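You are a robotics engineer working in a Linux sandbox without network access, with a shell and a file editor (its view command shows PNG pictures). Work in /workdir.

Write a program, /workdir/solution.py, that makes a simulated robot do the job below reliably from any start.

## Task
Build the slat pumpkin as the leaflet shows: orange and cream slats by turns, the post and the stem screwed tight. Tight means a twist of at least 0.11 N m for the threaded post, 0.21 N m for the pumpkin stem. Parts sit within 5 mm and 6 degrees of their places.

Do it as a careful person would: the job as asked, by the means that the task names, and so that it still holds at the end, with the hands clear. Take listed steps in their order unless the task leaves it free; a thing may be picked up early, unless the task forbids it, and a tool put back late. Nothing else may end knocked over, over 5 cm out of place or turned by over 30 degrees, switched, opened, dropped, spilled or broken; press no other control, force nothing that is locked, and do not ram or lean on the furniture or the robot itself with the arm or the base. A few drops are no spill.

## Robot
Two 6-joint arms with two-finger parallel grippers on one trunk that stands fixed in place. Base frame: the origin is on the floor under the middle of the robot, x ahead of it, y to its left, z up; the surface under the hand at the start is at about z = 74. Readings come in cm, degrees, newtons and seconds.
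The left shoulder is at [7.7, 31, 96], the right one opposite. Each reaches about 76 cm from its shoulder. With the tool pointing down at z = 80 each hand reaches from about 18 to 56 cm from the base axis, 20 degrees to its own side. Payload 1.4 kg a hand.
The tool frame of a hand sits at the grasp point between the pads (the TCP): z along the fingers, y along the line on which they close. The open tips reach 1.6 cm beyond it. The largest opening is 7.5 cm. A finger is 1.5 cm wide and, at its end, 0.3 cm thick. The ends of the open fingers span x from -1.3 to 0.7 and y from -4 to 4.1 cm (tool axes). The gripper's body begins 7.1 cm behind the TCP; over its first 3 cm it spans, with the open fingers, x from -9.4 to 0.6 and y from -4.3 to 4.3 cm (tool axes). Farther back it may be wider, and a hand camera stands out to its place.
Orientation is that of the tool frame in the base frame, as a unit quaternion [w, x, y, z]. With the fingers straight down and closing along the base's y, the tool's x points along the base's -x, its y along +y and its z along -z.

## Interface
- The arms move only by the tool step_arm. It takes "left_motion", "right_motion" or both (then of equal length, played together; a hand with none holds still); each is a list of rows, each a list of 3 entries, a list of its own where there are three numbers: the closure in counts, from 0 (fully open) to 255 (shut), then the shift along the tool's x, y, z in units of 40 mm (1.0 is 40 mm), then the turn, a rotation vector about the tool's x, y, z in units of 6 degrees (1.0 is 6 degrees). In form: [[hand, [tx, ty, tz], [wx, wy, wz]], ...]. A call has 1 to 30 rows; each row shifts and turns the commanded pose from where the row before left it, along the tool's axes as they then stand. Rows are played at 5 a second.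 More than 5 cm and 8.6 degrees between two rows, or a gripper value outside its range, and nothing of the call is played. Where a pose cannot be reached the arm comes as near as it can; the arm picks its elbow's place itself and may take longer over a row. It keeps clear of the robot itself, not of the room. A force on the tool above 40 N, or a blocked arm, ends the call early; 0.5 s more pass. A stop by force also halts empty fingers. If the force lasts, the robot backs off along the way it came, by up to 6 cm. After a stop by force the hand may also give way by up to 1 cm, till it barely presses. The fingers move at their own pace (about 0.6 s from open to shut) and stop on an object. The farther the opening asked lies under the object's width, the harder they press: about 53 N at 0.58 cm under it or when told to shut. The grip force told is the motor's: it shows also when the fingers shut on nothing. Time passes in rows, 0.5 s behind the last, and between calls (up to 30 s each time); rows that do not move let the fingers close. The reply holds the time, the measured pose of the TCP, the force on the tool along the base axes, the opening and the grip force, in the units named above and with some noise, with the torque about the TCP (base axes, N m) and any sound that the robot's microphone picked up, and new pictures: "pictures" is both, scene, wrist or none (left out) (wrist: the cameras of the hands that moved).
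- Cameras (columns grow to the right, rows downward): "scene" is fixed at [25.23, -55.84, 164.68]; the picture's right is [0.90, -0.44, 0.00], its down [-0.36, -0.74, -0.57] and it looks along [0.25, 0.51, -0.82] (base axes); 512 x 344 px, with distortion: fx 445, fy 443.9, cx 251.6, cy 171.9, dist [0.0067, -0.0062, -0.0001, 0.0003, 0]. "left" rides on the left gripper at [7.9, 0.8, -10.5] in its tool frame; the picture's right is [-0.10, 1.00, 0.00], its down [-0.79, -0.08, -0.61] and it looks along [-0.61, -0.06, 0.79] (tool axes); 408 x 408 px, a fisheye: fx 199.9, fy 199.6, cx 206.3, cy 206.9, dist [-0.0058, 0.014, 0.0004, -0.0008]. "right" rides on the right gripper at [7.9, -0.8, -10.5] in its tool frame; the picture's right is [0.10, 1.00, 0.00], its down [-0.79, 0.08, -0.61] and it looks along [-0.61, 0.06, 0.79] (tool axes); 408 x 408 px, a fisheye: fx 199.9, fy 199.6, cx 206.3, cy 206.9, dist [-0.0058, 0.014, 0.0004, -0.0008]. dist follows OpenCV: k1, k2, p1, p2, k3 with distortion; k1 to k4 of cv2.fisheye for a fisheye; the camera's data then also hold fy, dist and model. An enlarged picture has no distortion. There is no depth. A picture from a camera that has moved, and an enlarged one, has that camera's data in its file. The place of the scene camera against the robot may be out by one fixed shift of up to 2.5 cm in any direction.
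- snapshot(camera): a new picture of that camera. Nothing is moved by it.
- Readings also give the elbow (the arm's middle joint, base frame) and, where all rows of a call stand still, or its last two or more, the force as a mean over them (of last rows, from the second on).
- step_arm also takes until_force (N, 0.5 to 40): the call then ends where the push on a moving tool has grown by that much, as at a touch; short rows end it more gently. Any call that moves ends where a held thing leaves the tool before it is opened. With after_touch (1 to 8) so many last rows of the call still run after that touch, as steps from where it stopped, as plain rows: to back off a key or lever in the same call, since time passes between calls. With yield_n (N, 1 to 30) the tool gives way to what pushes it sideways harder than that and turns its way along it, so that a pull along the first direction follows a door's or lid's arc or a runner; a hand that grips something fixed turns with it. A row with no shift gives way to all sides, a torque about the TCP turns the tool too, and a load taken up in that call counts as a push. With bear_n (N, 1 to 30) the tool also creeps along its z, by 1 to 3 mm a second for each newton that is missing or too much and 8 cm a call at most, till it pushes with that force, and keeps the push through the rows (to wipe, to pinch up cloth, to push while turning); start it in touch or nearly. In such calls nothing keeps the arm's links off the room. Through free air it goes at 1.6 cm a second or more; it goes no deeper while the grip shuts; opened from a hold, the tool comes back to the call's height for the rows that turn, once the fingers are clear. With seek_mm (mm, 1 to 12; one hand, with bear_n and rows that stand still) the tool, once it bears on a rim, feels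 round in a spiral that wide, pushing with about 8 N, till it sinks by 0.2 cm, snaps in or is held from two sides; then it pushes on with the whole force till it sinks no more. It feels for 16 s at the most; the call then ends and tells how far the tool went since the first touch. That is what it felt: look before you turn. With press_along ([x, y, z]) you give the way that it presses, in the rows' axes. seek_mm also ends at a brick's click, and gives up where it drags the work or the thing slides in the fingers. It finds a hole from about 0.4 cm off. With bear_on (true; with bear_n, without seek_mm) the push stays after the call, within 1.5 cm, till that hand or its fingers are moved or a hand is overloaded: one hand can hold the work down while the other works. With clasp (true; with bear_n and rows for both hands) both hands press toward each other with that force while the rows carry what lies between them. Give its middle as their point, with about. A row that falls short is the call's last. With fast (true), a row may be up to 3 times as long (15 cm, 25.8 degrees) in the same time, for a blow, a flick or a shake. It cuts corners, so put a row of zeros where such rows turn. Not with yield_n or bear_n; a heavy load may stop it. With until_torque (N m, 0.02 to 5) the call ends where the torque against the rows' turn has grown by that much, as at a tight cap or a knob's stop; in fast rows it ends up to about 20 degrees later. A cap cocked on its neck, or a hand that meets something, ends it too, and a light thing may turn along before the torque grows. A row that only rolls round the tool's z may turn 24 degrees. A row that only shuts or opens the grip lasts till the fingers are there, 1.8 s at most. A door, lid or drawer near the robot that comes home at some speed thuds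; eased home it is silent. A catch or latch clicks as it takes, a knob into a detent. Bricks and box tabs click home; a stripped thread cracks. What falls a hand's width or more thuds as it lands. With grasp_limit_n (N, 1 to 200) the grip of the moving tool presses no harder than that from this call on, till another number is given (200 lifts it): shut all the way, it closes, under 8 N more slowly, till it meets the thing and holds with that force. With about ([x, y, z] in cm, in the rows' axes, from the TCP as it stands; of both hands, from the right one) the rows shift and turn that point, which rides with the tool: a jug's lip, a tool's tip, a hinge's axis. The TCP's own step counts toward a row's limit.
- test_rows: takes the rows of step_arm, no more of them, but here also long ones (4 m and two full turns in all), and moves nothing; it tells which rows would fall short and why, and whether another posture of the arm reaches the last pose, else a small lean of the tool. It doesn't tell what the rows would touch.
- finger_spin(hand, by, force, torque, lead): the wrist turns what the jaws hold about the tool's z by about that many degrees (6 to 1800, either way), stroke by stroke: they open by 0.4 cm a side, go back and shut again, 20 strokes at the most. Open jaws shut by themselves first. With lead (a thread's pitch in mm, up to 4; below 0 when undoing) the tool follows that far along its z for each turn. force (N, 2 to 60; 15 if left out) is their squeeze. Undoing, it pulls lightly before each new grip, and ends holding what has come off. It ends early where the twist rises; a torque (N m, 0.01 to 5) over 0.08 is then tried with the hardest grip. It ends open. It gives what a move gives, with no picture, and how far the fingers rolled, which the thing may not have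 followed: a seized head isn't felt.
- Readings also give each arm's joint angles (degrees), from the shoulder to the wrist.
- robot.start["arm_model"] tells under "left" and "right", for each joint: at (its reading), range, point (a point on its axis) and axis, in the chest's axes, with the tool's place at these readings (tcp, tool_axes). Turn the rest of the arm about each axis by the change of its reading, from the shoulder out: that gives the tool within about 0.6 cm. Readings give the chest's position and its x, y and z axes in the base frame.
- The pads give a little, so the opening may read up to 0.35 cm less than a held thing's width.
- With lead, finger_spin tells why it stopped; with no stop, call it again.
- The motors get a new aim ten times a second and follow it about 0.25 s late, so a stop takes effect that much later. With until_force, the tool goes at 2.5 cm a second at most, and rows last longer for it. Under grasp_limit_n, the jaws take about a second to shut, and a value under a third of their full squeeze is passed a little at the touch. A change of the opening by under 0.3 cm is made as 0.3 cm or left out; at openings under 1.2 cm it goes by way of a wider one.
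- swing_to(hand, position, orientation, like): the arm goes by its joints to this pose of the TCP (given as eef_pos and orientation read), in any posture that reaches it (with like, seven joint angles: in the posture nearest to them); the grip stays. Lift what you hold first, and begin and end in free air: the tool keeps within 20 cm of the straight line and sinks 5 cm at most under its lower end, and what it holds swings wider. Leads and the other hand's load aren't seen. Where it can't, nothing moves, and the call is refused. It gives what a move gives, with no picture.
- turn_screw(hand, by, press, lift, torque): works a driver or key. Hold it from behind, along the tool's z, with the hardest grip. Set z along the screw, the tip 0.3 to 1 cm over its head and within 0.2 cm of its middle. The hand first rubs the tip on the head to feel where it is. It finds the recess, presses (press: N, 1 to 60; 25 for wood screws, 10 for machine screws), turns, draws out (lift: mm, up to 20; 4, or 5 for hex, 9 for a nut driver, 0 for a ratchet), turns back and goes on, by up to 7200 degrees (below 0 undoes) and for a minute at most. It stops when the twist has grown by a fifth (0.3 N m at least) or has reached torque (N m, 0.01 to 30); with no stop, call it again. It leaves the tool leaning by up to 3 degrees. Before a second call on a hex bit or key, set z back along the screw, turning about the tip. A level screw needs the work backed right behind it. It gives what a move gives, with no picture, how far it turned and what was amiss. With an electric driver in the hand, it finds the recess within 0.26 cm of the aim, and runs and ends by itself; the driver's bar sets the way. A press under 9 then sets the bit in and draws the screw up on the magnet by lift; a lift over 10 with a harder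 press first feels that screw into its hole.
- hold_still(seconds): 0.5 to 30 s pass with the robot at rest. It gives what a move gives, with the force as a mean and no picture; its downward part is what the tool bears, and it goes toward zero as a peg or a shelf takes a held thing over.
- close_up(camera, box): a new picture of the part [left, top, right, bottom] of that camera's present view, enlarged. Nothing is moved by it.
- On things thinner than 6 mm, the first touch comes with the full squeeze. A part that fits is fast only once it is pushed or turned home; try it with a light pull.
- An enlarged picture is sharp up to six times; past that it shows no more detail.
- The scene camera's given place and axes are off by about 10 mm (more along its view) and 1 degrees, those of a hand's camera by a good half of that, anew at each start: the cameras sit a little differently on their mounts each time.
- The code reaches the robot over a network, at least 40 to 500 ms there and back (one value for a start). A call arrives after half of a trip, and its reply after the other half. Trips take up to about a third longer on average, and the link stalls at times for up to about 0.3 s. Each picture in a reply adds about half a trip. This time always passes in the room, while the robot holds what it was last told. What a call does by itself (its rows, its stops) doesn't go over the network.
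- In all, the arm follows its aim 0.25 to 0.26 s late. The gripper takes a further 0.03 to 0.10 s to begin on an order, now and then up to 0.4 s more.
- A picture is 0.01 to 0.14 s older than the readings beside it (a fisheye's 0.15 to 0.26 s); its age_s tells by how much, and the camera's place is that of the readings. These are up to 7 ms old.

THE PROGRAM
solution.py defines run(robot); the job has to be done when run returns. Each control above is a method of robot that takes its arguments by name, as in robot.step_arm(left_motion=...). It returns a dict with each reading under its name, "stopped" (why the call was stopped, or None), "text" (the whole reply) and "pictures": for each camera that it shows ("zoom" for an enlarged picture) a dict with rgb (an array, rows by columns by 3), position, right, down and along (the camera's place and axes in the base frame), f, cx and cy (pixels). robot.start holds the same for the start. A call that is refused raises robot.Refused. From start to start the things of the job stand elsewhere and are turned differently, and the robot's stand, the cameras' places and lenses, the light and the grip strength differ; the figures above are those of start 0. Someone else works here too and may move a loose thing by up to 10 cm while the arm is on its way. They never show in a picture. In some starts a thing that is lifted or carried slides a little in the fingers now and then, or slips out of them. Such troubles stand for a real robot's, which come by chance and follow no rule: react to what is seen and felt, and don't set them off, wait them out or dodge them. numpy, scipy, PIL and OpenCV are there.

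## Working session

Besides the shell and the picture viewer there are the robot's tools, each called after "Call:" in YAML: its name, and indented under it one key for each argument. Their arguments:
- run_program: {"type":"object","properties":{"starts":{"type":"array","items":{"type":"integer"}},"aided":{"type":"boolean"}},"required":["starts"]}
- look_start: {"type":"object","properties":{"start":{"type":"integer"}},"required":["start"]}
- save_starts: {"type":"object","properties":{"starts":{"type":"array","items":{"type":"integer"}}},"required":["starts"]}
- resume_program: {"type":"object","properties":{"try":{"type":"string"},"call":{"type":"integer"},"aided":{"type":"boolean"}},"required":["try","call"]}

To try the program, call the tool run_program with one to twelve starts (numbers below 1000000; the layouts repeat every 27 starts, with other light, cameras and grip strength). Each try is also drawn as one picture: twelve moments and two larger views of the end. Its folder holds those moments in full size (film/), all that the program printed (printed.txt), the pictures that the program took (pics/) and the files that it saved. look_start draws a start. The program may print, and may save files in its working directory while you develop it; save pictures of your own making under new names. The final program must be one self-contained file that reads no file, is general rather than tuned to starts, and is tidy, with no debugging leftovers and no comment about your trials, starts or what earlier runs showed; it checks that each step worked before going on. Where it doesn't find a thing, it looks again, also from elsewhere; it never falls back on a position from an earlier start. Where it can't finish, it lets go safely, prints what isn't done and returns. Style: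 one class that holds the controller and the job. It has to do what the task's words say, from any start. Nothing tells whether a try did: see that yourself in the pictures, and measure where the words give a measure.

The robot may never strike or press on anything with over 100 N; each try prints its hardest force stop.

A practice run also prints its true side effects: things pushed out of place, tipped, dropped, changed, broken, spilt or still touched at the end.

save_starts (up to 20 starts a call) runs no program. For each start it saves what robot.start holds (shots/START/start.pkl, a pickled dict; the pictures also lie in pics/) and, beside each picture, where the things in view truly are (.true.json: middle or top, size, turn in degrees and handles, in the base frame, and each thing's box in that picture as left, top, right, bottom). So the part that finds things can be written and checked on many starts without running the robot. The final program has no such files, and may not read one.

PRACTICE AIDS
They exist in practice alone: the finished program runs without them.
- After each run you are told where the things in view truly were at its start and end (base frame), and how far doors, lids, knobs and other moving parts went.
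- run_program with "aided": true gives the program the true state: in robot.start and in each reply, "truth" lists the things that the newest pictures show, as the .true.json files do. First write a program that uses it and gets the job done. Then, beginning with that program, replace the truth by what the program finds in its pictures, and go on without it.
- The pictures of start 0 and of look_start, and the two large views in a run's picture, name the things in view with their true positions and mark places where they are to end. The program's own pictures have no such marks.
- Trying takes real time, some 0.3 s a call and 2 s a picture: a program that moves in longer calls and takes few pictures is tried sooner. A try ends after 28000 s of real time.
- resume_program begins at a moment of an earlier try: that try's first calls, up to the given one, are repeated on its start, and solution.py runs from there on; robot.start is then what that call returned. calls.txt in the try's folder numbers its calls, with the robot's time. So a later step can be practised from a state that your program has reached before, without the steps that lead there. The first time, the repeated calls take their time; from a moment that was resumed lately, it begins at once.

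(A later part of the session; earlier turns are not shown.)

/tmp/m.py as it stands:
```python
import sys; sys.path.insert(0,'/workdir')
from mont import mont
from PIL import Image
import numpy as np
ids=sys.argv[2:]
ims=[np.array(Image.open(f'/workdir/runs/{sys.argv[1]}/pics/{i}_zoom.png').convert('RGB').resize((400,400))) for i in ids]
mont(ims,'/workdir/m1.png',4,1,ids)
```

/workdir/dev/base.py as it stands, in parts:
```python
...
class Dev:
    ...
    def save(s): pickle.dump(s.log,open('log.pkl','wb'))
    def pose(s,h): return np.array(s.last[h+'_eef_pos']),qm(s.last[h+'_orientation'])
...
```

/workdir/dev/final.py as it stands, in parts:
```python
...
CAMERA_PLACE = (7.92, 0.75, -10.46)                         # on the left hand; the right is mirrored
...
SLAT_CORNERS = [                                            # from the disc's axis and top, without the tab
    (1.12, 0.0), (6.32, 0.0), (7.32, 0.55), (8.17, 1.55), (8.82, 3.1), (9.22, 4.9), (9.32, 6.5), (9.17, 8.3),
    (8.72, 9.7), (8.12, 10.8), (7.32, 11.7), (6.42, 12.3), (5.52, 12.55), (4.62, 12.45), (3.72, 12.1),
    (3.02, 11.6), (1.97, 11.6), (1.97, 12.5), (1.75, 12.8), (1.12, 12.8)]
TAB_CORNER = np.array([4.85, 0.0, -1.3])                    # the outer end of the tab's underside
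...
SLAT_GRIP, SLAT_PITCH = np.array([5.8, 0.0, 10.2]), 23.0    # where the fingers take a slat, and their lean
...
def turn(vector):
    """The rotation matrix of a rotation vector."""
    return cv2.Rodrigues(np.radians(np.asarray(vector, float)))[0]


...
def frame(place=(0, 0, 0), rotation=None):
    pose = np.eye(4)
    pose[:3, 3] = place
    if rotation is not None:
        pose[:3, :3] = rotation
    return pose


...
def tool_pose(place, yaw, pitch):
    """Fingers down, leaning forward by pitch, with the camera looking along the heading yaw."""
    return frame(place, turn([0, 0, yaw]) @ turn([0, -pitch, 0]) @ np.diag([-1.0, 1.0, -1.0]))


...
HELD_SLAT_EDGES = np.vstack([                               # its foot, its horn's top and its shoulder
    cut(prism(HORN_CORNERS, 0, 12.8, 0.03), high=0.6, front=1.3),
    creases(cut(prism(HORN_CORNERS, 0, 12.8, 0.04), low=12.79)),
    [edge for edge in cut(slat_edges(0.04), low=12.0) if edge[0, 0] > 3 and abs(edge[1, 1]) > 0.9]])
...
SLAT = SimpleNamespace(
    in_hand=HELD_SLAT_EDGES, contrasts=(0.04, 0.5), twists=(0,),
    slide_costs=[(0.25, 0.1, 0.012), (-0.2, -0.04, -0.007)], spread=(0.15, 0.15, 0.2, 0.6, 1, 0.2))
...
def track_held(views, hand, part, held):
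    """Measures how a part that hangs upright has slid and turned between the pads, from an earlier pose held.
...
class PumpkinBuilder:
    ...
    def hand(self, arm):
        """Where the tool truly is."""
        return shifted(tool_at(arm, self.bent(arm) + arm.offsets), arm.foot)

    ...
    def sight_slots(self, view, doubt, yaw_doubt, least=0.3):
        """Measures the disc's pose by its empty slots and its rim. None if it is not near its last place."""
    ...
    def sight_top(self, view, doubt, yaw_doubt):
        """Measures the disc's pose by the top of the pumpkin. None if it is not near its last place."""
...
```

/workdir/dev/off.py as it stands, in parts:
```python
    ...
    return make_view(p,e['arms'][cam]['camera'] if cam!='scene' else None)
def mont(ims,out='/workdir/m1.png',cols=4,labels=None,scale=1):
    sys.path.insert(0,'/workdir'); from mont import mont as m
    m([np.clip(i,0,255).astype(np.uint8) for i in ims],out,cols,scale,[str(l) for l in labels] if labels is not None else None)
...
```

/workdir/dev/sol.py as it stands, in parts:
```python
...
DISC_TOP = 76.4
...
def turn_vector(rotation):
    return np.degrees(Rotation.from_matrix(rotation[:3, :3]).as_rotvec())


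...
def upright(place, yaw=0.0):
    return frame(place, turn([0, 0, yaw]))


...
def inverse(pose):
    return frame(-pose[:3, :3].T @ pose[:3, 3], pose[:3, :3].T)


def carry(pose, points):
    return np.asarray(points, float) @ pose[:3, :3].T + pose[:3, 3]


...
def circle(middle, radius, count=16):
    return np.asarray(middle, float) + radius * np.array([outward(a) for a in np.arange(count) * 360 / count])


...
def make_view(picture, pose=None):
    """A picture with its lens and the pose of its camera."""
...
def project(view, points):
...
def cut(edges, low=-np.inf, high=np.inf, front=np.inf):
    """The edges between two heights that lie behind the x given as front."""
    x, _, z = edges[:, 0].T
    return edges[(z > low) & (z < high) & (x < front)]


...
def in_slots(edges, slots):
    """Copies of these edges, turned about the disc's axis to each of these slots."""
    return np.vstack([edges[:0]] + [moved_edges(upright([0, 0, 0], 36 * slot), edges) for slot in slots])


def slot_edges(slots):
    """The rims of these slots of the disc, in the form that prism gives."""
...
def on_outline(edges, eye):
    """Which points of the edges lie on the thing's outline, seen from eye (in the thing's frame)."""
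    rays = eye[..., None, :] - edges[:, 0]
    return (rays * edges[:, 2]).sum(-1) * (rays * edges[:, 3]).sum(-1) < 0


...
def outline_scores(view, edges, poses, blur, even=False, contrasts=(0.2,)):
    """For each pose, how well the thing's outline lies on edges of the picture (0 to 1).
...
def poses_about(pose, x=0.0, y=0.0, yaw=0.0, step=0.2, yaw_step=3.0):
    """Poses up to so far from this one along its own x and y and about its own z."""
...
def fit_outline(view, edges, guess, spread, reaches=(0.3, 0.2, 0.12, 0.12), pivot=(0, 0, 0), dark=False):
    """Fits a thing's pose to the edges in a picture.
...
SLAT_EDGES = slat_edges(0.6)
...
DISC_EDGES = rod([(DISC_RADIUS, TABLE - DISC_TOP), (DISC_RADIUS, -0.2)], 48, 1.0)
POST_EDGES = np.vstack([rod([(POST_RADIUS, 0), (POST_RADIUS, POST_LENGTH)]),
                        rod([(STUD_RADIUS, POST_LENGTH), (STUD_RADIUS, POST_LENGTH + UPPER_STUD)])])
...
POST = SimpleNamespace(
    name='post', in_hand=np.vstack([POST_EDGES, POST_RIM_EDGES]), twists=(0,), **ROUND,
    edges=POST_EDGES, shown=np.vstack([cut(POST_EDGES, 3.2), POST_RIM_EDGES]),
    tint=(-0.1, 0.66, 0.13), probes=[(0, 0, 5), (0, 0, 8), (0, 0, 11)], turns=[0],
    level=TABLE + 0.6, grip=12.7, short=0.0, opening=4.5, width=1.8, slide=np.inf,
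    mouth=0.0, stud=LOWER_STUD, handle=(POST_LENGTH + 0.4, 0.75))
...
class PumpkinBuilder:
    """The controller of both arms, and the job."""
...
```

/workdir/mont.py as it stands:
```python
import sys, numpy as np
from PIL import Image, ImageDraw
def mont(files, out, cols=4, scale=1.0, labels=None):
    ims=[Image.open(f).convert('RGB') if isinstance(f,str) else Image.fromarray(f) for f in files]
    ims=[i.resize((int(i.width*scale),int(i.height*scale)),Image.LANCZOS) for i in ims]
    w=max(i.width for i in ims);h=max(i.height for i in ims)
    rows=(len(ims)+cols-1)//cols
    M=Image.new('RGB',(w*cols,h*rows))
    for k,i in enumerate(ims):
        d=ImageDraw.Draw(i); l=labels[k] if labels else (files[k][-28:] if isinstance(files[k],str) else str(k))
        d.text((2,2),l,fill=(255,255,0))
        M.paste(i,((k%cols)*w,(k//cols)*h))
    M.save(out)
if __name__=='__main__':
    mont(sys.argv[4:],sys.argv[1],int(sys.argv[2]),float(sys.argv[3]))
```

```bash
cd /workdir; cat dev/z_dev.py; ls runs | tail -62 | tr '\n' ' '; ls dev; nproc
```

```text
import sys, pickle, os, traceback, time
np.set_printoptions(precision=2, suppress=True, linewidth=170)
def fix_top(b):
    if 'top' not in b.__dict__: b.top=CAP if b.cap_set else POST if b.post_set else None
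    elif b.top is not None: b.top={'post':POST,'cap':CAP,'stem':STEM}[b.top.name]
class Dev(PumpkinBuilder):
    def __init__(self, robot, state=None):
        self.log=[]; self.truth={}; self.out=open('out.txt','w',buffering=1); self.ncall=0
        if state:
            if isinstance(state,tuple): self.__dict__.update(pickle.loads(pickle.load(open(f'/workdir/runs/{state[0]}/states.pkl','rb'))[state[1]]))
            else: self.__dict__.update(pickle.load(open(state,'rb')))
            self.robot=robot
            if 'left_eef_pos' in robot.start: self.reading=robot.start
        else: super().__init__(robot)
        for k,v in dict(watch=None,next_slot=None,stem_place=None).items(): self.__dict__.setdefault(k,v)
        self.filled=set(self.filled); fix_top(self)
        for a in (self.left,self.right): a.lens.rgb=np.zeros((408,408,0)); a.lens.hidden=None; a.__dict__.setdefault('load',None); a.__dict__.setdefault('held',None)
        self.states={}
        self.note_truth(robot.start)
    def say(self,*a): print('[%d %.0f]'%(self.ncall,self.reading['time']),*a,file=self.out)
    def note_truth(self,r):
        if r.get('truth'):
            self.things=r['truth']
            for t in r['truth']: self.truth[t['name']]=t
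    def call(self, control, **kw):
        r=super().call(control,**kw); self.ncall+=1; self.note_truth(r)
        e={k:v for k,v in r.items() if k!='pictures'}
        pics={c:dict(p,rgb=cv2.imencode('.png',p['rgb'])[1].tobytes()) for c,p in (r.get('pictures') or {}).items()}
        self.log.append(dict(n=self.ncall,control=control,kw=kw,reply=e,pics=pics,disc=self.disc,
            arms={a.name:dict(motors=a.motors.copy(),aim=a.aim.copy(),way=a.way.copy(),hand=self.hand(a),camera=self.camera(a),mount=a.mount) for a in (self.left,self.right)}))
        for l in r['text'].split('\n'):
            k=l.split(':')[0]
            if not (k=='time' or k.startswith(('left_','right_','chest')) or 'joints allow' in l or 'cx and cy of its own' in l or l.startswith('truth') or not l.strip()): self.say('   >',l[:300])
        if control!='step_arm': self.keep()
        return r
    def play(self,*a,**k):
        r=super().play(*a,**k); self.keep()
        if self.watch:
            arm=a[0]; seat,held,pt,ref=self.watch; S=inverse(seat)@self.hand(arm)@held; tip=carry(held,pt)
            A=np.array([self.push_lead(arm,tip,seat[:3,k]) for k in range(3)]).T
            F=np.linalg.lstsq(A/FRICTION[:,None],(arm.aim-arm.motors)/FRICTION,rcond=None)[0]
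            self.say('   .',carry(S,pt)-ref,turn_vector(S).round(1),'F',F.round(1))
        return r
    def insert_slat(self,arm,seat,side):
        self.watch=(seat,arm.held,TAB_CORNER,[4.85,0,0]); r=super().insert_slat(arm,seat,side); self.watch=None
        self.say('INSERT',side,r); return r
    def sight_held_slat(self,arm,earlier,held):
        super().sight_held_slat(arm,earlier,held); h=arm.held; D=inverse(held)@h; P=self.carried(arm); C=np.array([5.22,0,5.75]); tr=''
        ts=[t for t in getattr(self,'things',[]) if 'slat' in t['name']]
        if ts: t=min(ts,key=lambda t:length(np.array(t['centre'])-carry(P,C))); tr=('T',carry(inverse(P),t['centre'])-C,t['tilt'],round(np.degrees(np.arccos(P[2,2]))))
        self.say('held',h is not held,'tab',carry(D,TAB_CORNER)-TAB_CORNER,turn_vector(D)[1].round(1),*tr); self.log[-1]['fit2']=(HELD_SLAT_EDGES,P); self.log[-1]['held0']=held; self.keep()
    def sight_slots(self,view,*a):
        p=super().sight_slots(view,*a); self.log[-1]['fit']=('slots',p); self.log[-1]['hidden']=np.packbits(view.hidden)
        self.say('disc',None if p is None else (p[:3,3],turn_vector(p))); return p
    def sight_top(self,view,*a):
        p=super().sight_top(view,*a); self.log[-1]['fit']=(moved_edges(CAP_SEAT,CAP_EDGES) if self.top is not POST else np.vstack([in_slots(SHOULDER_EDGES,self.filled),STUD_EDGES]),p); self.log[-1]['hidden']=np.packbits(view.hidden)
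        self.say('top',None if p is None else (carry(p,[0,0,STUD_TIP]),turn_vector(p))); return p
    def sight_part(self,arm,part,pose,doubt):
        p=super().sight_part(arm,part,pose,doubt); self.log[-1]['fit']=(part.shown,p); self.say('part',part.name,None if p is None else (p[:3,3],turn_vector(p))); return p
    def twist(self,arm,place,press):
        t=super().twist(arm,place,press); self.say('twist',press,np.array(t),self.disc[:2,3],'z',self.hand(arm)[2,3].round(2),self.width(arm)); return t
    def set_on_stud(self,arm,part,yaw):
        self.pk=True; super().set_on_stud(arm,part,yaw); self.pk=None; self.say('ONSTUD',part.name)
    def peck(self,arm,pose,rise,sink):
        super().peck(arm,pose,rise,sink)
        if getattr(self,'pk',None): self.say('peck',self.carried(arm)[:3,3],'aimed',(pose@arm.held)[:3,3])
    def sight_mating(self,arm,part):
        held=arm.held
        try: seat=super().sight_mating(arm,part)
        finally:
            P=self.carried(arm); D=inverse(held)@arm.held; self.say('held',part.name,arm.held is not held,D[:3,3],turn_vector(D)); self.log[-1]['fit2']=(part.in_hand,P); self.log[-1]['held0']=held
        tr=''
        t=[v for k,v in self.truth.items() if part.name in k]; q=self.truth.get('slotted disc')
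        if t and q: tr=('T',np.array(t[0]['centre'][:2])-q['centre'][:2],t[0]['tilt'],t[0]['foot_top_z'][0])
        self.say('mate miss',P[:3,3]-seat,'mid',(carry(P,[0,0,part.edges[:,0,2].max()/2])-seat)[:2],'lean',np.degrees(P[:2,2]),*tr); return seat
    def grip_part(self,part,pose,arm,yaw,pitch):
        h=super().grip_part(part,pose,arm,yaw,pitch); self.say('GRIP',part.name,arm.name,round(yaw),pitch,self.width(arm),h and carry(arm.held,[0,0,part.grip])); return h
    def drag_disc(self,arm):
        r=super().drag_disc(arm); self.say('DRAG',r,self.disc[:3,3]); return r
    def settle(self,arm,pose):
        a=self.hand(arm)[:3,3]-pose[:3,3]; super().settle(arm,pose); self.say('settle',a,self.hand(arm)[:3,3]-pose[:3,3],'pitch',round(np.degrees(np.arccos(-pose[2,2]))))
    def pull_cap(self,pose,arm,*a):
        self.say('PULL',pose[:3,3],round(heading(pose[:3,0])),arm.name,*[np.round(np.asarray(x,float),1) for x in a]); super().pull_cap(pose,arm,*a)
    def find_work(self):
        self.say('FINDWORK',self.disc[:3,3]); super().find_work(); self.say('FOUND',self.disc[:3,3])
    def move_work(self,arm):
        self.say('MOVE',arm.name,self.disc[:2,3],round(heading(self.disc[:3,0])),'by',round(self.turn_needed())); super().move_work(arm); self.say('MOVED',self.disc[:2,3],round(heading(self.disc[:3,0])))
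    def sight_disc(self,arm,doubt):
        p=super().sight_disc(arm,doubt); self.log[-1]['fit']=('slots',p); self.say('sd',arm.name,None if p is None else p[:3,3]); return p
    def pick_slat(self,slat,aside):
        h=super().pick_slat(slat,aside); self.say('PICKED',slat.arm.name,slat.colour,round(slat.redness,2),slat.pose[:3,3],self.width(slat.arm),h and carry(slat.arm.held,SLAT_GRIP)); return h
    def set_slat(self,arm,slot):
        self.say('SLOT',slot,arm.name,round(heading(self.slot_pose(slot)[:3,0]))); self.keep(); super().set_slat(arm,slot)
    def light(self):
        d={k:v for k,v in self.__dict__.items() if k not in('robot','log','out','states','things')}
        if self.top is not None: d['top']=SimpleNamespace(name=self.top.name)
        d['reading']={k:v for k,v in self.reading.items() if k!='pictures'}
        return pickle.dumps(d)
    def keep(self): self.states[self.ncall]=self.light()
    def show(self,arm,tag=''):
        H=self.hand(arm); r=self.reading; n=arm.name
        self.say(tag,n,'p',H[:3,3],'q-aim',arm.motors-arm.aim,'F',r[n+'_force'],'M',r[n+'_moment'],'w',r[n+'_width'],r[n+'_finger_force'])
    def tell(self,*names,cam='scene'):
        self.call('snapshot',camera=cam)
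        for t in self.things:
            if any(n in t['name'] for n in names): self.say('   T',t['name'],t['centre'],t['yaw'],t['tilt'],t['foot_top_z'],{k:v for k,v in t.items() if k not in('name','centre','yaw','tilt','foot_top_z','size','box')})
    def checkpoint(self,tag):
        self.keep(); open(f'state_{tag}.pkl','wb').write(self.light()); self.say('CHECKPOINT',tag,'call',self.ncall)
    def finish(self): pickle.dump(self.log,open('log.pkl','wb')); pickle.dump(self.states,open('states.pkl','wb'))
def devrun(robot,f,state=None):
    d=Dev(robot,state); _DEV[0]=d
    try: f(d)
    except Exception: d.say(traceback.format_exc()); print('EXC',traceback.format_exc()[-300:])
    finally: d.finish()
_slid=slid_too_far
def slid_too_far(part,held):
    d=_DEV[0]; t=inverse(held); d.say('SLIDE',part.name,(t[2,3]-part.grip).round(2),'ahead',(-t[:3,3]@outward(looking(t))).round(2),_slid(part,held))
    e=d.log[-1]
    if e['control']=='close_up' and 'fit2' not in e:
        a=d.left if e['kw']['camera']=='left' else d.right; e['fit2']=(part.in_hand,d.hand(a)@held); e['held0']=held
    return _slid(part,held)
_DEV=[None]
045_start120 045_start121 045_start124 045_start141 045_start148 045_start161 045_start94 046_start115 046_start117 046_start118 046_start119 046_start122 046_start123 046_start125 046_start126 046_start127 046_start128 047_start203022 047_start280236 047_start443367 047_start454701 047_start54024 047_start637114 047_start660568 047_start826630 047_start940595 047_start94447 048_start116 048_start127 048_start454701 048_start94447 049_start127 049_start454701 049_start94447 050_start116 050_start127 050_start454701 051_start5402 051_start5404 051_start5406 051_start5408 051_start5410 051_start5412 051_start5414 051_start5417 051_start5420 051_start5422 051_start5423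 051_start5425 052_start5406 053_start5406 053_start8101 053_start8103 053_start8105 053_start8107 053_start8109 053_start8111 053_start8113 053_start8116 053_start8119 053_start8121 053_start8124 005_start24.pkl
005_start6.pkl
a_head.py
a_head_new.txt
b_core.py
base.py
c_disc.py
chk.pkl
d_parts.py
e0.py
e1.py
e10.py
e11.py
e12.py
e13.py
e14.py
e15.py
e16.py
e17.py
e18.py
e19.py
e2.py
e20.py
e21.py
e22.py
e23.py
e24.py
e25.py
e26.py
e27.py
e28.py
e29.py
e3.py
e30.py
e31.py
e4.py
e5.py
e6.py
e7.py
e8.py
e9.py
e_slats.py
f_job.py
fin.sh
final.py
held.pkl
held2.pkl
loc.pkl
mk.sh
nominal.pkl
o.sh
off.py
p_prep.txt
rv.sh
sh.sh
sol.py
sol_old.py
t1.py
t10.py
t11.py
t12.py
t13.py
t14.py
t15.py
t16.py
t17.py
t18.py
t19.py
t2.py
t20.py
t21.py
t22.py
t23.py
t24.py
t25.py
t26.py
t27.py
t28.py
t29.py
t3.py
t30.py
t31.py
t4.py
t40.py
t41.py
t42.py
t43.py
t44.py
t45.py
t46.py
t47.py
t48.py
t49.py
t5.py
t50.py
t51.py
t52.py
t53.py
t54.py
t55.py
t56.py
t57.py
t58.py
t59.py
t6.py
t60.py
t61.py
t62.py
t63.py
t64.py
t65.py
t66.py
t67.py
t68.py
t69.py
t7.py
t70.py
t71.py
t72.py
t73.py
t74.py
t75.py
t76.py
t77.py
t78.py
t79.py
t8.py
t80.py
t81.py
t82.py
t83.py
t84.py
t85.py
t86.py
t87.py
t88.py
t89.py
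t9.py
t90.py
t91.py
t92.py
t93.py
t94.py
t95.py
t96.py
t97.py
t98.py
t99.py
vis.py
z_dev.py
2
```

```bash
cd /workdir/dev; cat [a-y]_*.py > sol.py; cat > u1.py <<'E'
from sol import *
import json
from PIL import Image
np.set_printoptions(precision=2, suppress=True, linewidth=170)
def load(i):
    d=json.load(open(f'/workdir/runs/053_start8101/pics/{i}_zoom.json')); d['rgb']=np.array(Image.open(f'/workdir/runs/053_start8101/pics/{i}_zoom.png').convert('RGB'))
    return make_view(d)
b=PumpkinBuilder.__new__(PumpkinBuilder); b.top=POST; b.filled=set(range(1,10))
E=np.vstack([DISC_EDGES,POST_EDGES,in_slots(cut(SLAT_EDGES,8.0)[::2],b.filled),slot_edges([0])])
out=[]
for i in (777,798,810,814,823,828,855,858):
    v=load(i)
    poses=poses_about(upright([30,3,DISC_TOP],-85),8,8,21,step=0.5,yaw_step=3)
    s=outline_scores(v,E,poses,0.25); g=poses[s.argmax()]
    p,sh,_=fit_outline(v,E,g,[2,2,1.5,4,4,5],(0.5,0.3,0.2,0.12))
    print(i,s.max().round(2),round(sh,2),p[:3,3],carry(p,[0,0,13]),turn_vector(p))
    im=v.rgb.astype(np.uint8).copy()
    e=E[on_outline(E,carry(inverse(p),v.pose[:3,3]))]
    for x,y in project(v,carry(p,e[:,0])): cv2.circle(im,(int(np.clip(x,-9,2000)),int(np.clip(y,-9,2000))),1,(0,255,0),-1)
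    out.append(cv2.resize(im,(400,400)))
import sys; sys.path.insert(0,'/workdir')
from mont import mont
mont(out,'/workdir/m1.png',4,1,[str(i) for i in (777,798,810,814,823,828,855,858)])
E
time python3 u1.py; ls -la ../runs/04[5-7]*/log.pkl | wc -l
```

```text
777 0.53 0.74 [29.37  0.79 76.81] [29.57  0.9  89.81] [ -0.99   0.39 -77.07]
798 0.41 0.71 [29.34  0.88 76.89] [29.55  0.98 89.88] [ -1.02   0.49 -76.93]
810 0.52 0.54 [29.51  0.94 76.79] [29.64  1.09 89.79] [ -0.97   0.05 -77.1 ]
814 0.34 0.46 [35.68 -4.   76.65] [35.74 -4.23 89.65] [  0.7    0.87 -76.52]
823 0.32 0.34 [27.13  3.96 75.54] [27.41  3.9  88.54] [ -0.4    1.25 -62.3 ]
828 0.1 0.43 [32.74 -5.   76.6 ] [32.68 -4.78 89.59] [ -0.69  -0.84 -72.95]
855 0.35 0.29 [27.43  4.37 76.6 ] [27.3   4.19 89.6 ] [  1.1    0.13 -83.73]
858 0.42 0.63 [25.13  6.95 76.3 ] [25.17  6.82 89.3 ] [  0.31   0.63 -96.24]
30
real	0m25.754s
user	0m25.005s
sys	0m0.856s
```

View /workdir/m1.png

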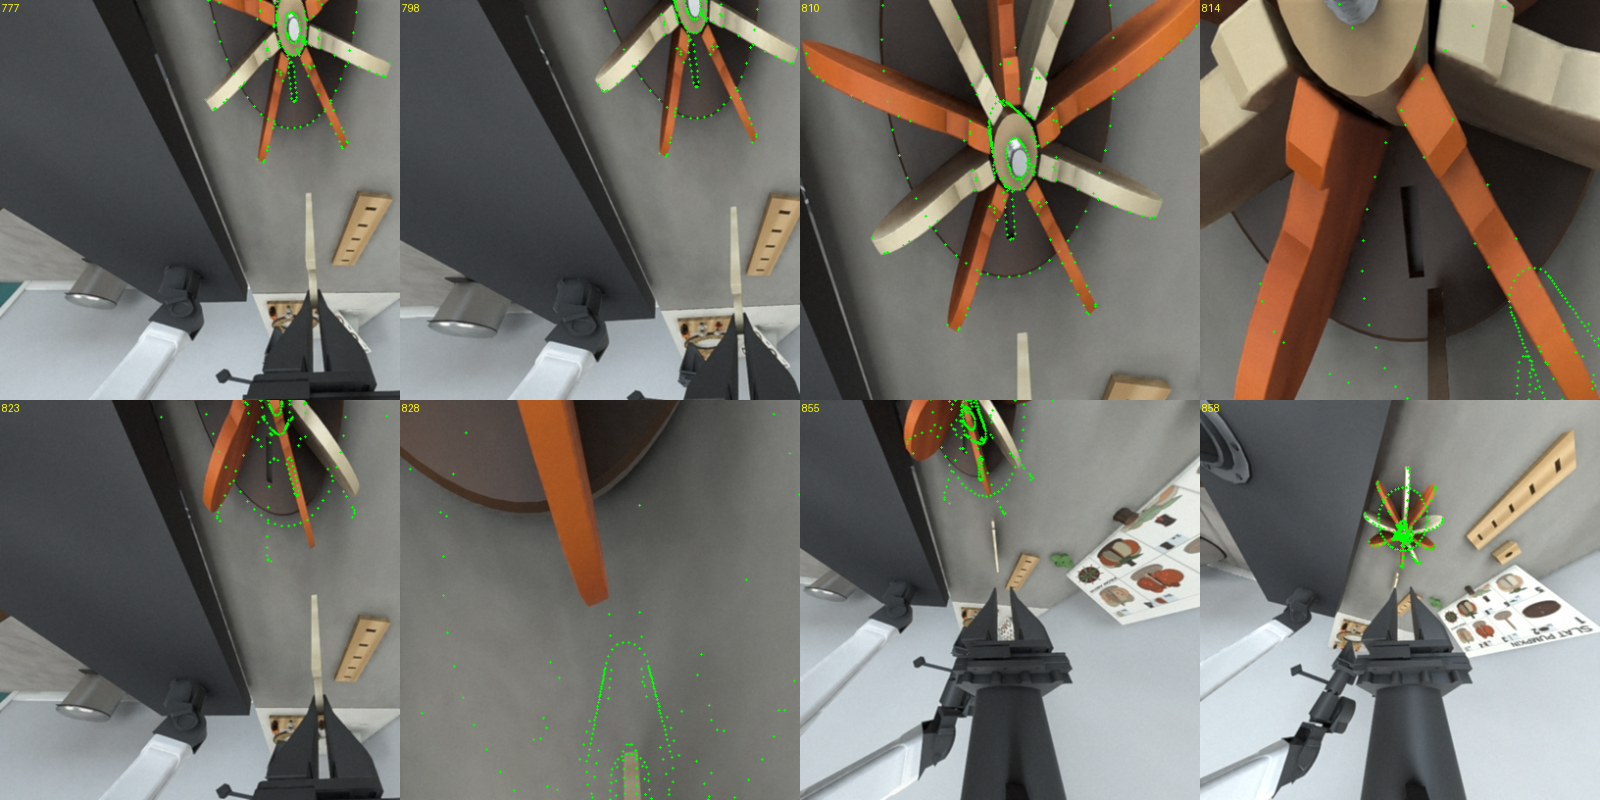

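```bash
cd /workdir/dev; cat > u2.py <<'E'
exec(open('u1.py').read().split('out=[]')[0])
for i,d in ((823,upright([29.5,0.94,DISC_TOP],-77)),(823,upright([29.3,0.7,DISC_TOP],-77)),(823,upright([29.7,1.2,DISC_TOP],-77)),(810,upright([29.5,0.94,DISC_TOP],-77))):
    b.disc=d; v=load(i); p=b.sight_top(v,2.0,9); print(i,'top',None if p is None else (p[:3,3],turn_vector(p)))
    b.disc=d; v=load(i); p=b.sight_slots(v,2.0,9); print(i,'slots',None if p is None else (p[:3,3],turn_vector(p)))
E
python3 u2.py; cd ..; python3 /tmp/m.py 053_start8101 677 738 778 799 679 740 780 801 877 565 620 663
```

```text
823 top None
823 slots (array([30.02, -0.09, 76.41]), array([  0.  ,  -0.01, -67.42]))
823 top None
823 slots (array([30.1 , -0.06, 76.39]), array([  0.  ,  -0.  , -68.22]))
823 top None
823 slots (array([29.94, -0.13, 76.42]), array([  0.01,   0.01, -66.43]))
810 top (array([29.66,  1.08, 76.62]), array([  0.08,  -0.02, -77.04]))
810 slots (array([29.44,  0.92, 76.51]), array([ -0.04,  -0.04, -77.45]))
```

View /workdir/m1.png

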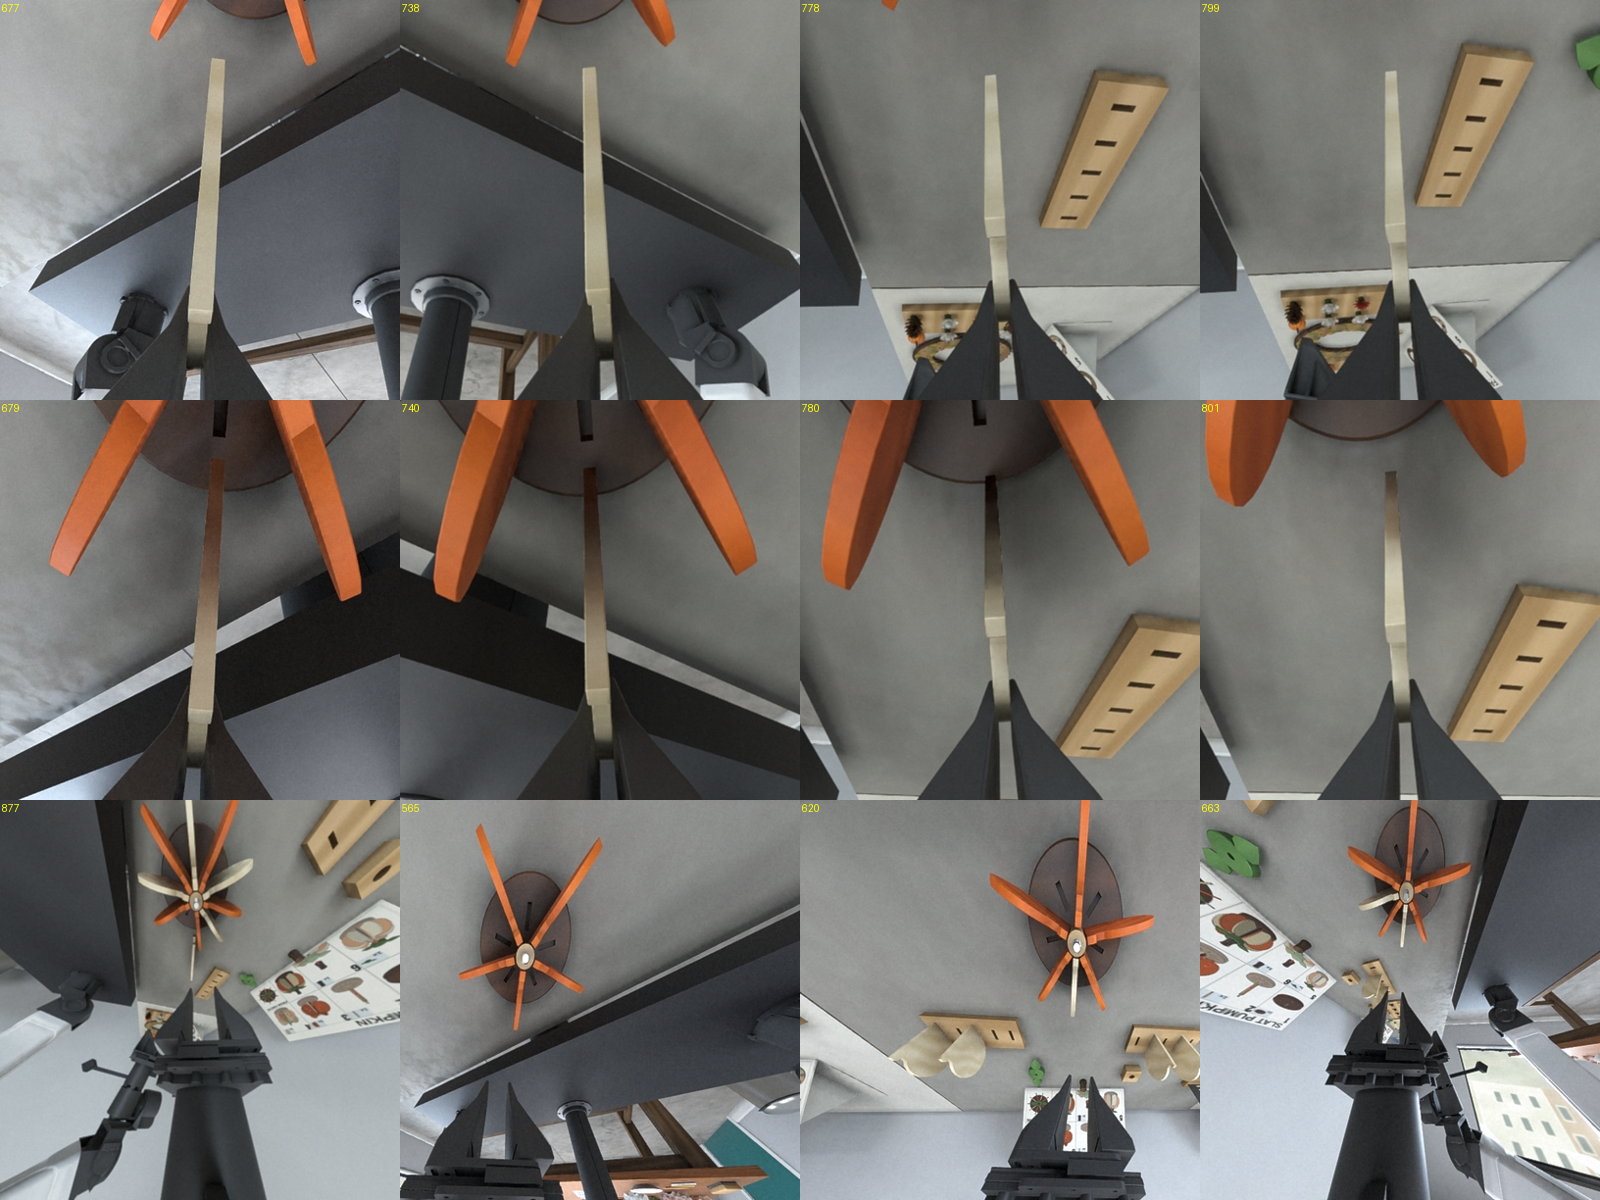

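```bash
cd /workdir/dev; cat > u3.py <<'E'
exec(open('u1.py').read().split('out=[]')[0])
import pickle
st=json.load(open('/workdir/runs/053_start8101/pics/000_left.json'))
mount=frame(CAMERA_PLACE,np.array([[-0.10,1.0,0.0],[-0.79,-0.08,-0.61],[-0.61,-0.06,0.79]]).T); mount[:3,:3]=Rotation.from_matrix(mount[:3,:3]).as_matrix()
g0=inverse(tool_pose(SLAT_GRIP,0,SLAT_PITCH))
out=[]
def tr(i,j,g):
    a,v=load(i),load(j); a.pose=v.pose; hand=v.pose@inverse(mount)
    h=track_held([a,v],hand,SLAT,g); D=inverse(g)@h
    print(i,j,h is not g,'tab',carry(D,TAB_CORNER)-TAB_CORNER,turn_vector(D),'tcp in slat',inverse(h)[:3,3])
    im=a.rgb.astype(np.uint8).copy(); p=hand@h; E=SLAT_EDGES
    e=E[on_outline(E,carry(inverse(p),a.pose[:3,3]))]
    for x,y in project(a,carry(p,e[:,0])): cv2.circle(im,(int(x),int(y)),1,(0,255,0),-1)
    out.append(im[60:580,220:420])
    return h
best=None
v=load(738); hand=v.pose@inverse(mount)
ps=poses_about(hand@g0,0.6,1.0,0,step=0.05); s=outline_scores(v,HELD_SLAT_EDGES,ps,0.08,True,(0.04,0.5)); g=inverse(hand)@ps[s.argmax()]; print(s.max(),(inverse(g0)@g)[:3,3])
g=g0@frame([0,(inverse(g0)@g)[1,3],0])
for i,j in ((738,740),(778,780),(799,801),(811,813),(824,827)): tr(i,j,g)
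Image.fromarray(np.hstack(out)).resize((1500,780)).save('/workdir/m1.png')
E
python3 u3.py; grep -h -A1 "top None" ../runs/04[5-7]*/out.txt | grep -v "^--" | cut -c1-90 | head -40; grep -c "disc None" ../runs/04[5-7]*/out.txt | grep -v ":0"
```

```text
0.4314322196013479 [0.6  0.55 0.  ]
738 740 True tab [-0.31  0.15 -0.33] [ 0.59  1.05 -0.03] tcp in slat [ 5.89 -0.57 10.56]
778 780 True tab [ 0.7   0.15 -0.64] [ 0.97 -2.84  0.02] tcp in slat [ 5.71 -0.5  10.82]
799 801 True tab [ 0.23  0.19 -1.15] [ 0.55  0.92 -0.03] tcp in slat [ 5.36 -0.62 11.37]
811 813 True tab [ 0.04  0.17 -0.05] [ 1.16  1.01 -0.  ] tcp in slat [ 5.55 -0.49 10.28]
824 827 True tab [ 0.41  0.18 -0.28] [ 0.97 -0.64  0.03] tcp in slat [ 5.53 -0.53 10.48]
[599 1162] top None
[599 1162] disc (array([29.2 , -0.52, 76.48]), array([ -0.02,  -0.03, -36.57]))
```

View /workdir/m1.png

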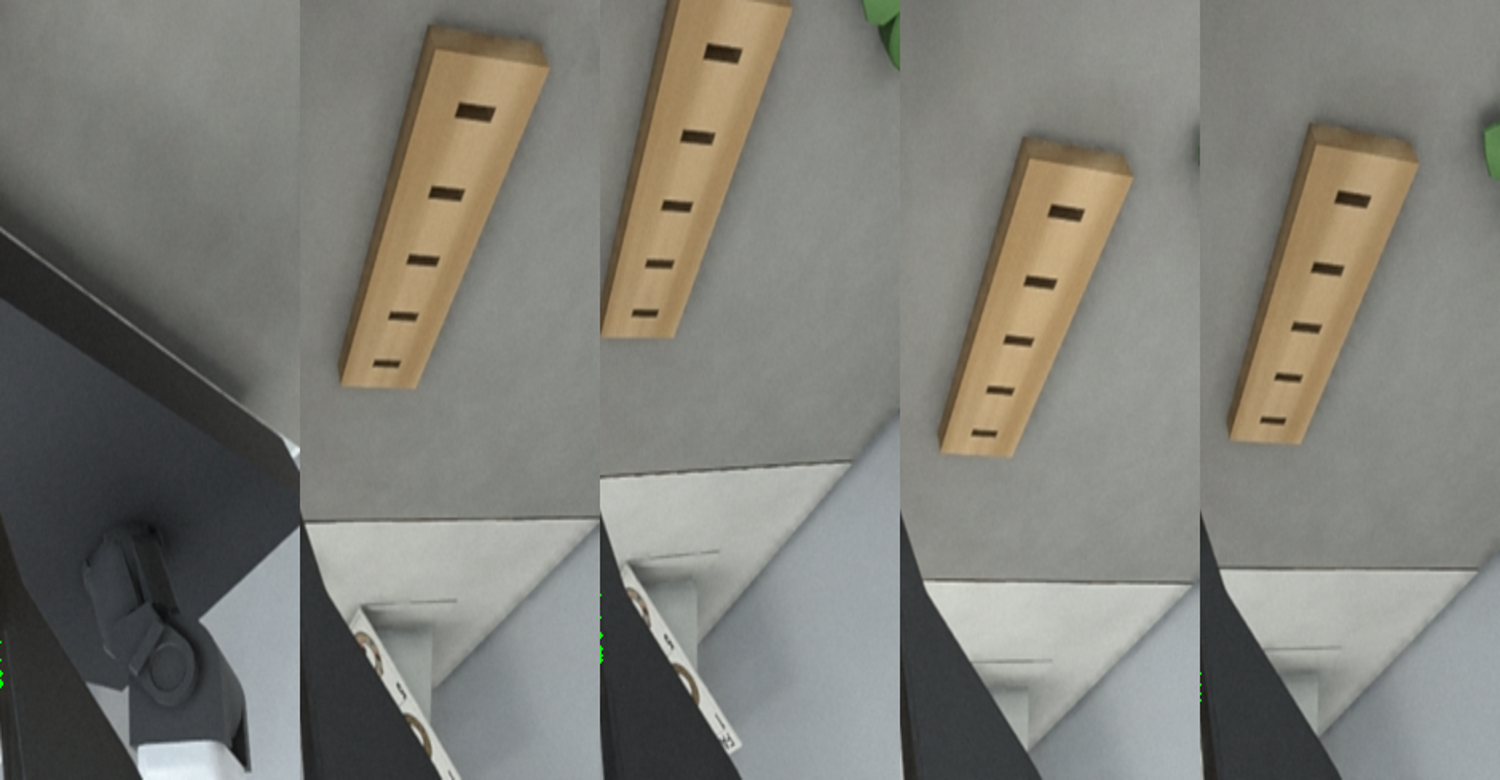

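```bash
cd /workdir/dev; cat > u3.py <<'E'
exec(open('u1.py').read().split('out=[]')[0])
mount=frame(CAMERA_PLACE,np.array([[-0.10,1.0,0.0],[-0.79,-0.08,-0.61],[-0.61,-0.06,0.79]]).T); mount[:3,:3]=Rotation.from_matrix(mount[:3,:3]).as_matrix()
g0=inverse(tool_pose(SLAT_GRIP,0,SLAT_PITCH))
out=[]
def draw(a,p):
    im=cv2.resize(a.rgb.astype(np.uint8),None,fx=2,fy=2,interpolation=cv2.INTER_CUBIC); E=np.vstack([SLAT_EDGES,HELD_SLAT_EDGES[::3]])
    e=E[on_outline(E,carry(inverse(p),a.pose[:3,3]))]
    for x,y in project(a,carry(p,e[:,0])): cv2.circle(im,(int(2*x+1),int(2*y+1)),1,(0,255,0),-1)
    out.append(im[100:780,320:480])
v=load(738); hand=v.pose@inverse(mount); print(v.rgb.shape)
ps=np.array([hand@g0@frame([x,y,z]) for x in np.arange(-1,1.1,0.1) for y in np.arange(-1,1,0.05) for z in np.arange(-1,1.1,0.1)])
s=outline_scores(v,HELD_SLAT_EDGES,ps,0.08,True,(0.04,0.5)); p=ps[s.argmax()]; print(s.max(),(inverse(hand@g0)@p)[:3,3])
p,sh,_=fit_outline(v,HELD_SLAT_EDGES,p,(0.2,0.2,0.2,1,0.5,0.5),(0.2,0.1,0.08),pivot=SLAT_GRIP); print(sh)
mount=inverse(p@inverse(g0))@v.pose; draw(v,p)
for i,j in ((738,740),(778,780),(799,801),(811,813),(824,827)):
    a,v=load(i),load(j); a.pose=v.pose; hand=v.pose@inverse(mount)
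    h=track_held([a,v],hand,SLAT,g0); D=inverse(g0)@h
    print(i,j,h is not g0,'tab',carry(D,TAB_CORNER)-TAB_CORNER,turn_vector(D),'tcp in slat',inverse(h)[:3,3]); draw(a,hand@h)
    if i==778:
        L=np.array([(x,z,l) for x in np.arange(-2,2.1,0.15) for z in np.arange(-4,0.5,0.1) for l in np.arange(-25,20,1.0)])
        R={l:frame(SLAT_GRIP,turn([0,l,0]))@frame(-SLAT_GRIP) for l in set(L[:,2])}
        ps=np.array([hand@g0@frame([x,0,z])@R[l] for x,z,l in L])
        s=np.mean([outline_scores(w,HELD_SLAT_EDGES,ps,0.08,True,(0.04,0.5)) for w in (a,v)],0)
        for k in np.argsort(-s)[:8]: print(L[k],s[k].round(3),carry(inverse(hand@g0)@ps[k],TAB_CORNER)-TAB_CORNER)
        for z in np.arange(-4,0.5,0.4): m=np.abs(L[:,1]-z)<0.15; k=np.nonzero(m)[0][s[m].argmax()]; print('  z',L[k],s[k].round(3))
        draw(a,ps[s.argmax()])
Image.fromarray(np.hstack(out)).save('/workdir/m1.png')
E
time python3 u3.py
```

```text
(408, 408, 3)
0.5017427594824142 [ 0.8  0.5 -0.7]
0.6585365853658537
738 740 True tab [ 0.3   0.04 -0.11] [ 0.16 -0.82 -0.01] tcp in slat [ 5.67 -0.01 10.3 ]
778 780 True tab [-0.32  0.19 -0.85] [ 0.77  1.77 -0.02] tcp in slat [ 5.74 -0.02 11.08]
[-0.35 -2.7  18.  ] 0.571 [-3.86  0.   -1.84]
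[-0.35 -2.8  18.  ] 0.57 [-3.86  0.   -1.94]
[ 1.75 -2.1   2.  ] 0.567 [ 1.35  0.   -2.06]
[-0.5 -2.5 17. ] 0.566 [-3.82  0.   -1.72]
[ 1.9 -2.2  3. ] 0.566 [ 1.3   0.   -2.13]
[-0.05 -3.1  19.  ] 0.565 [-3.74 -0.   -2.16]
[-0.35 -2.5  18.  ] 0.565 [-3.86  0.   -1.64]
[ 1.6 -2.   1. ] 0.563 [ 1.4   0.   -1.98]
  z [ 1.  -3.9  0. ] 0.458
  z [ 2.05 -3.5   9.  ] 0.49
  z [-0.05 -3.1  19.  ] 0.565
  z [-0.35 -2.7  18.  ] 0.571
  z [-0.5 -2.5 17. ] 0.566
  z [ 1.75 -2.1   2.  ] 0.567
  z [ 1.3 -1.6  0. ] 0.556
  z [ 1.  -1.3 -1. ] 0.541
  z [  2.05  -0.7  -13.  ] 0.526
  z [  1.9  -0.3 -16. ] 0.527
  z [  2.05   0.1  -21.  ] 0.555
  z [  1.9   0.3 -22. ] 0.556
799 801 True tab [ 0.41  0.11 -0.78] [ 0.47 -0.49 -0.01] tcp in slat [ 5.5  -0.01 10.98]
811 813 True tab [ 0.55  0.04 -0.74] [ 0.18 -1.05 -0.01] tcp in slat [ 5.47 -0.   10.93]
824 827 True tab [ 0.59  0.09 -0.61] [ 0.39 -1.77 -0.01] tcp in slat [ 5.59 -0.01 10.79]
real	0m20.144s
user	0m35.328s
sys	0m0.367s
```

View /workdir/m1.png

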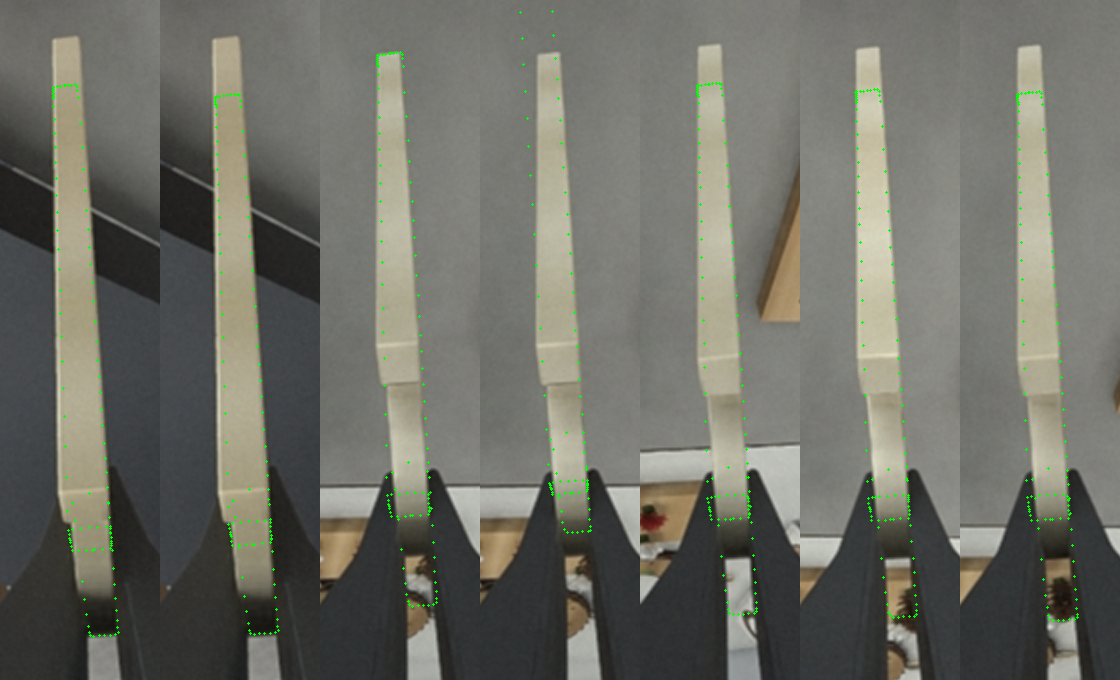

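```bash
cd /workdir/dev; cat > u4.py <<'E'
exec(open('u1.py').read().split('out=[]')[0])
mount0=frame(CAMERA_PLACE,np.array([[-0.10,1.0,0.0],[-0.79,-0.08,-0.61],[-0.61,-0.06,0.79]]).T); mount0[:3,:3]=Rotation.from_matrix(mount0[:3,:3]).as_matrix()
g0=inverse(tool_pose(SLAT_GRIP,0,SLAT_PITCH))
def rows(v,p):
    sh=project(v,carry(p,[[x,0,z] for x,z in SLAT_CORNERS[9:15]]))[:,1].max()
    return np.r_[project(v,carry(p,[[1.12,0,0],[1.12,0,12.8],[1.97,0,12.5]]))[:,1],sh]
res={}
for i,meas in ((738,[68.5,295,311,367]),(778,[76.5,222,241,326]),(799,[72.5,228,247,327])):
    v=load(i); hand=v.pose@inverse(mount0)
    def P(q): return hand@g0@frame([q[0],0,q[1]])@frame(SLAT_GRIP,turn([0,q[2],0]))@frame(-SLAT_GRIP)
    r=least_squares(lambda q:rows(v,P(q))-meas,[0,-1,0]); print(i,r.x,r.fun,'tab',carry(inverse(hand@g0)@P(r.x),TAB_CORNER)-TAB_CORNER, v.focal,v.centre); res[i]=inverse(v.pose)@P(r.x)
for i in (778,799):
    D=inverse(res[738])@res[i]; print(i,'tab',carry(D,TAB_CORNER)-TAB_CORNER,'grip',carry(D,SLAT_GRIP)-SLAT_GRIP,turn_vector(D))
E
python3 u4.py; grep -h " held True" ../runs/04[0-7]*/out.txt | grep tab | sed 's/[][]/ /g' | awk '$8<-1.2' | cut -c1-120 | head -50
```

```text
738 [-0.7  -0.08 -1.79] [ 0.03  2.59 -3.46  0.8 ] tab [-0.34  0.   -0.1 ] [307.8 307.8] [196.2 326.5]
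778 [-0.36 -2.24 -7.56] [-0.    0.25 -0.32  0.08] tab [ 1.16  0.   -2.26] [312.8 312.8] [196.1 328.6]
799 [-0.34 -2.18 -6.21] [-0.01  0.76 -0.98  0.24] tab [ 0.91 -0.   -2.22] [312.8 312.8] [196.1 328.6]
778 tab [ 1.43 -0.   -2.21] grip [ 0.26 -0.   -2.17] [-0.   -5.78 -0.  ]
799 tab [ 1.18 -0.   -2.15] grip [ 0.29 -0.   -2.11] [-0.   -4.42 -0.  ]
 440 727  held True tab   2.91 -0.08 -2.02  -14.9
 497 819  held True tab   0.32  0.12 -1.99  -3.2
 643 1026  held True tab   0.66 -0.09 -1.72  -2.4
 668 1063  held True tab   1.22  0.02 -1.38  -5.4
 353 607  held True tab   2.28 -0.03 -2.11  -10.8
 372 636  held True tab   2.06  0.01 -1.82  -8.9
 396 671  held True tab   1.95  0.03 -1.61  -9.1
 541 865  held True tab   3.36 -0.03 -1.27  -18.0
```

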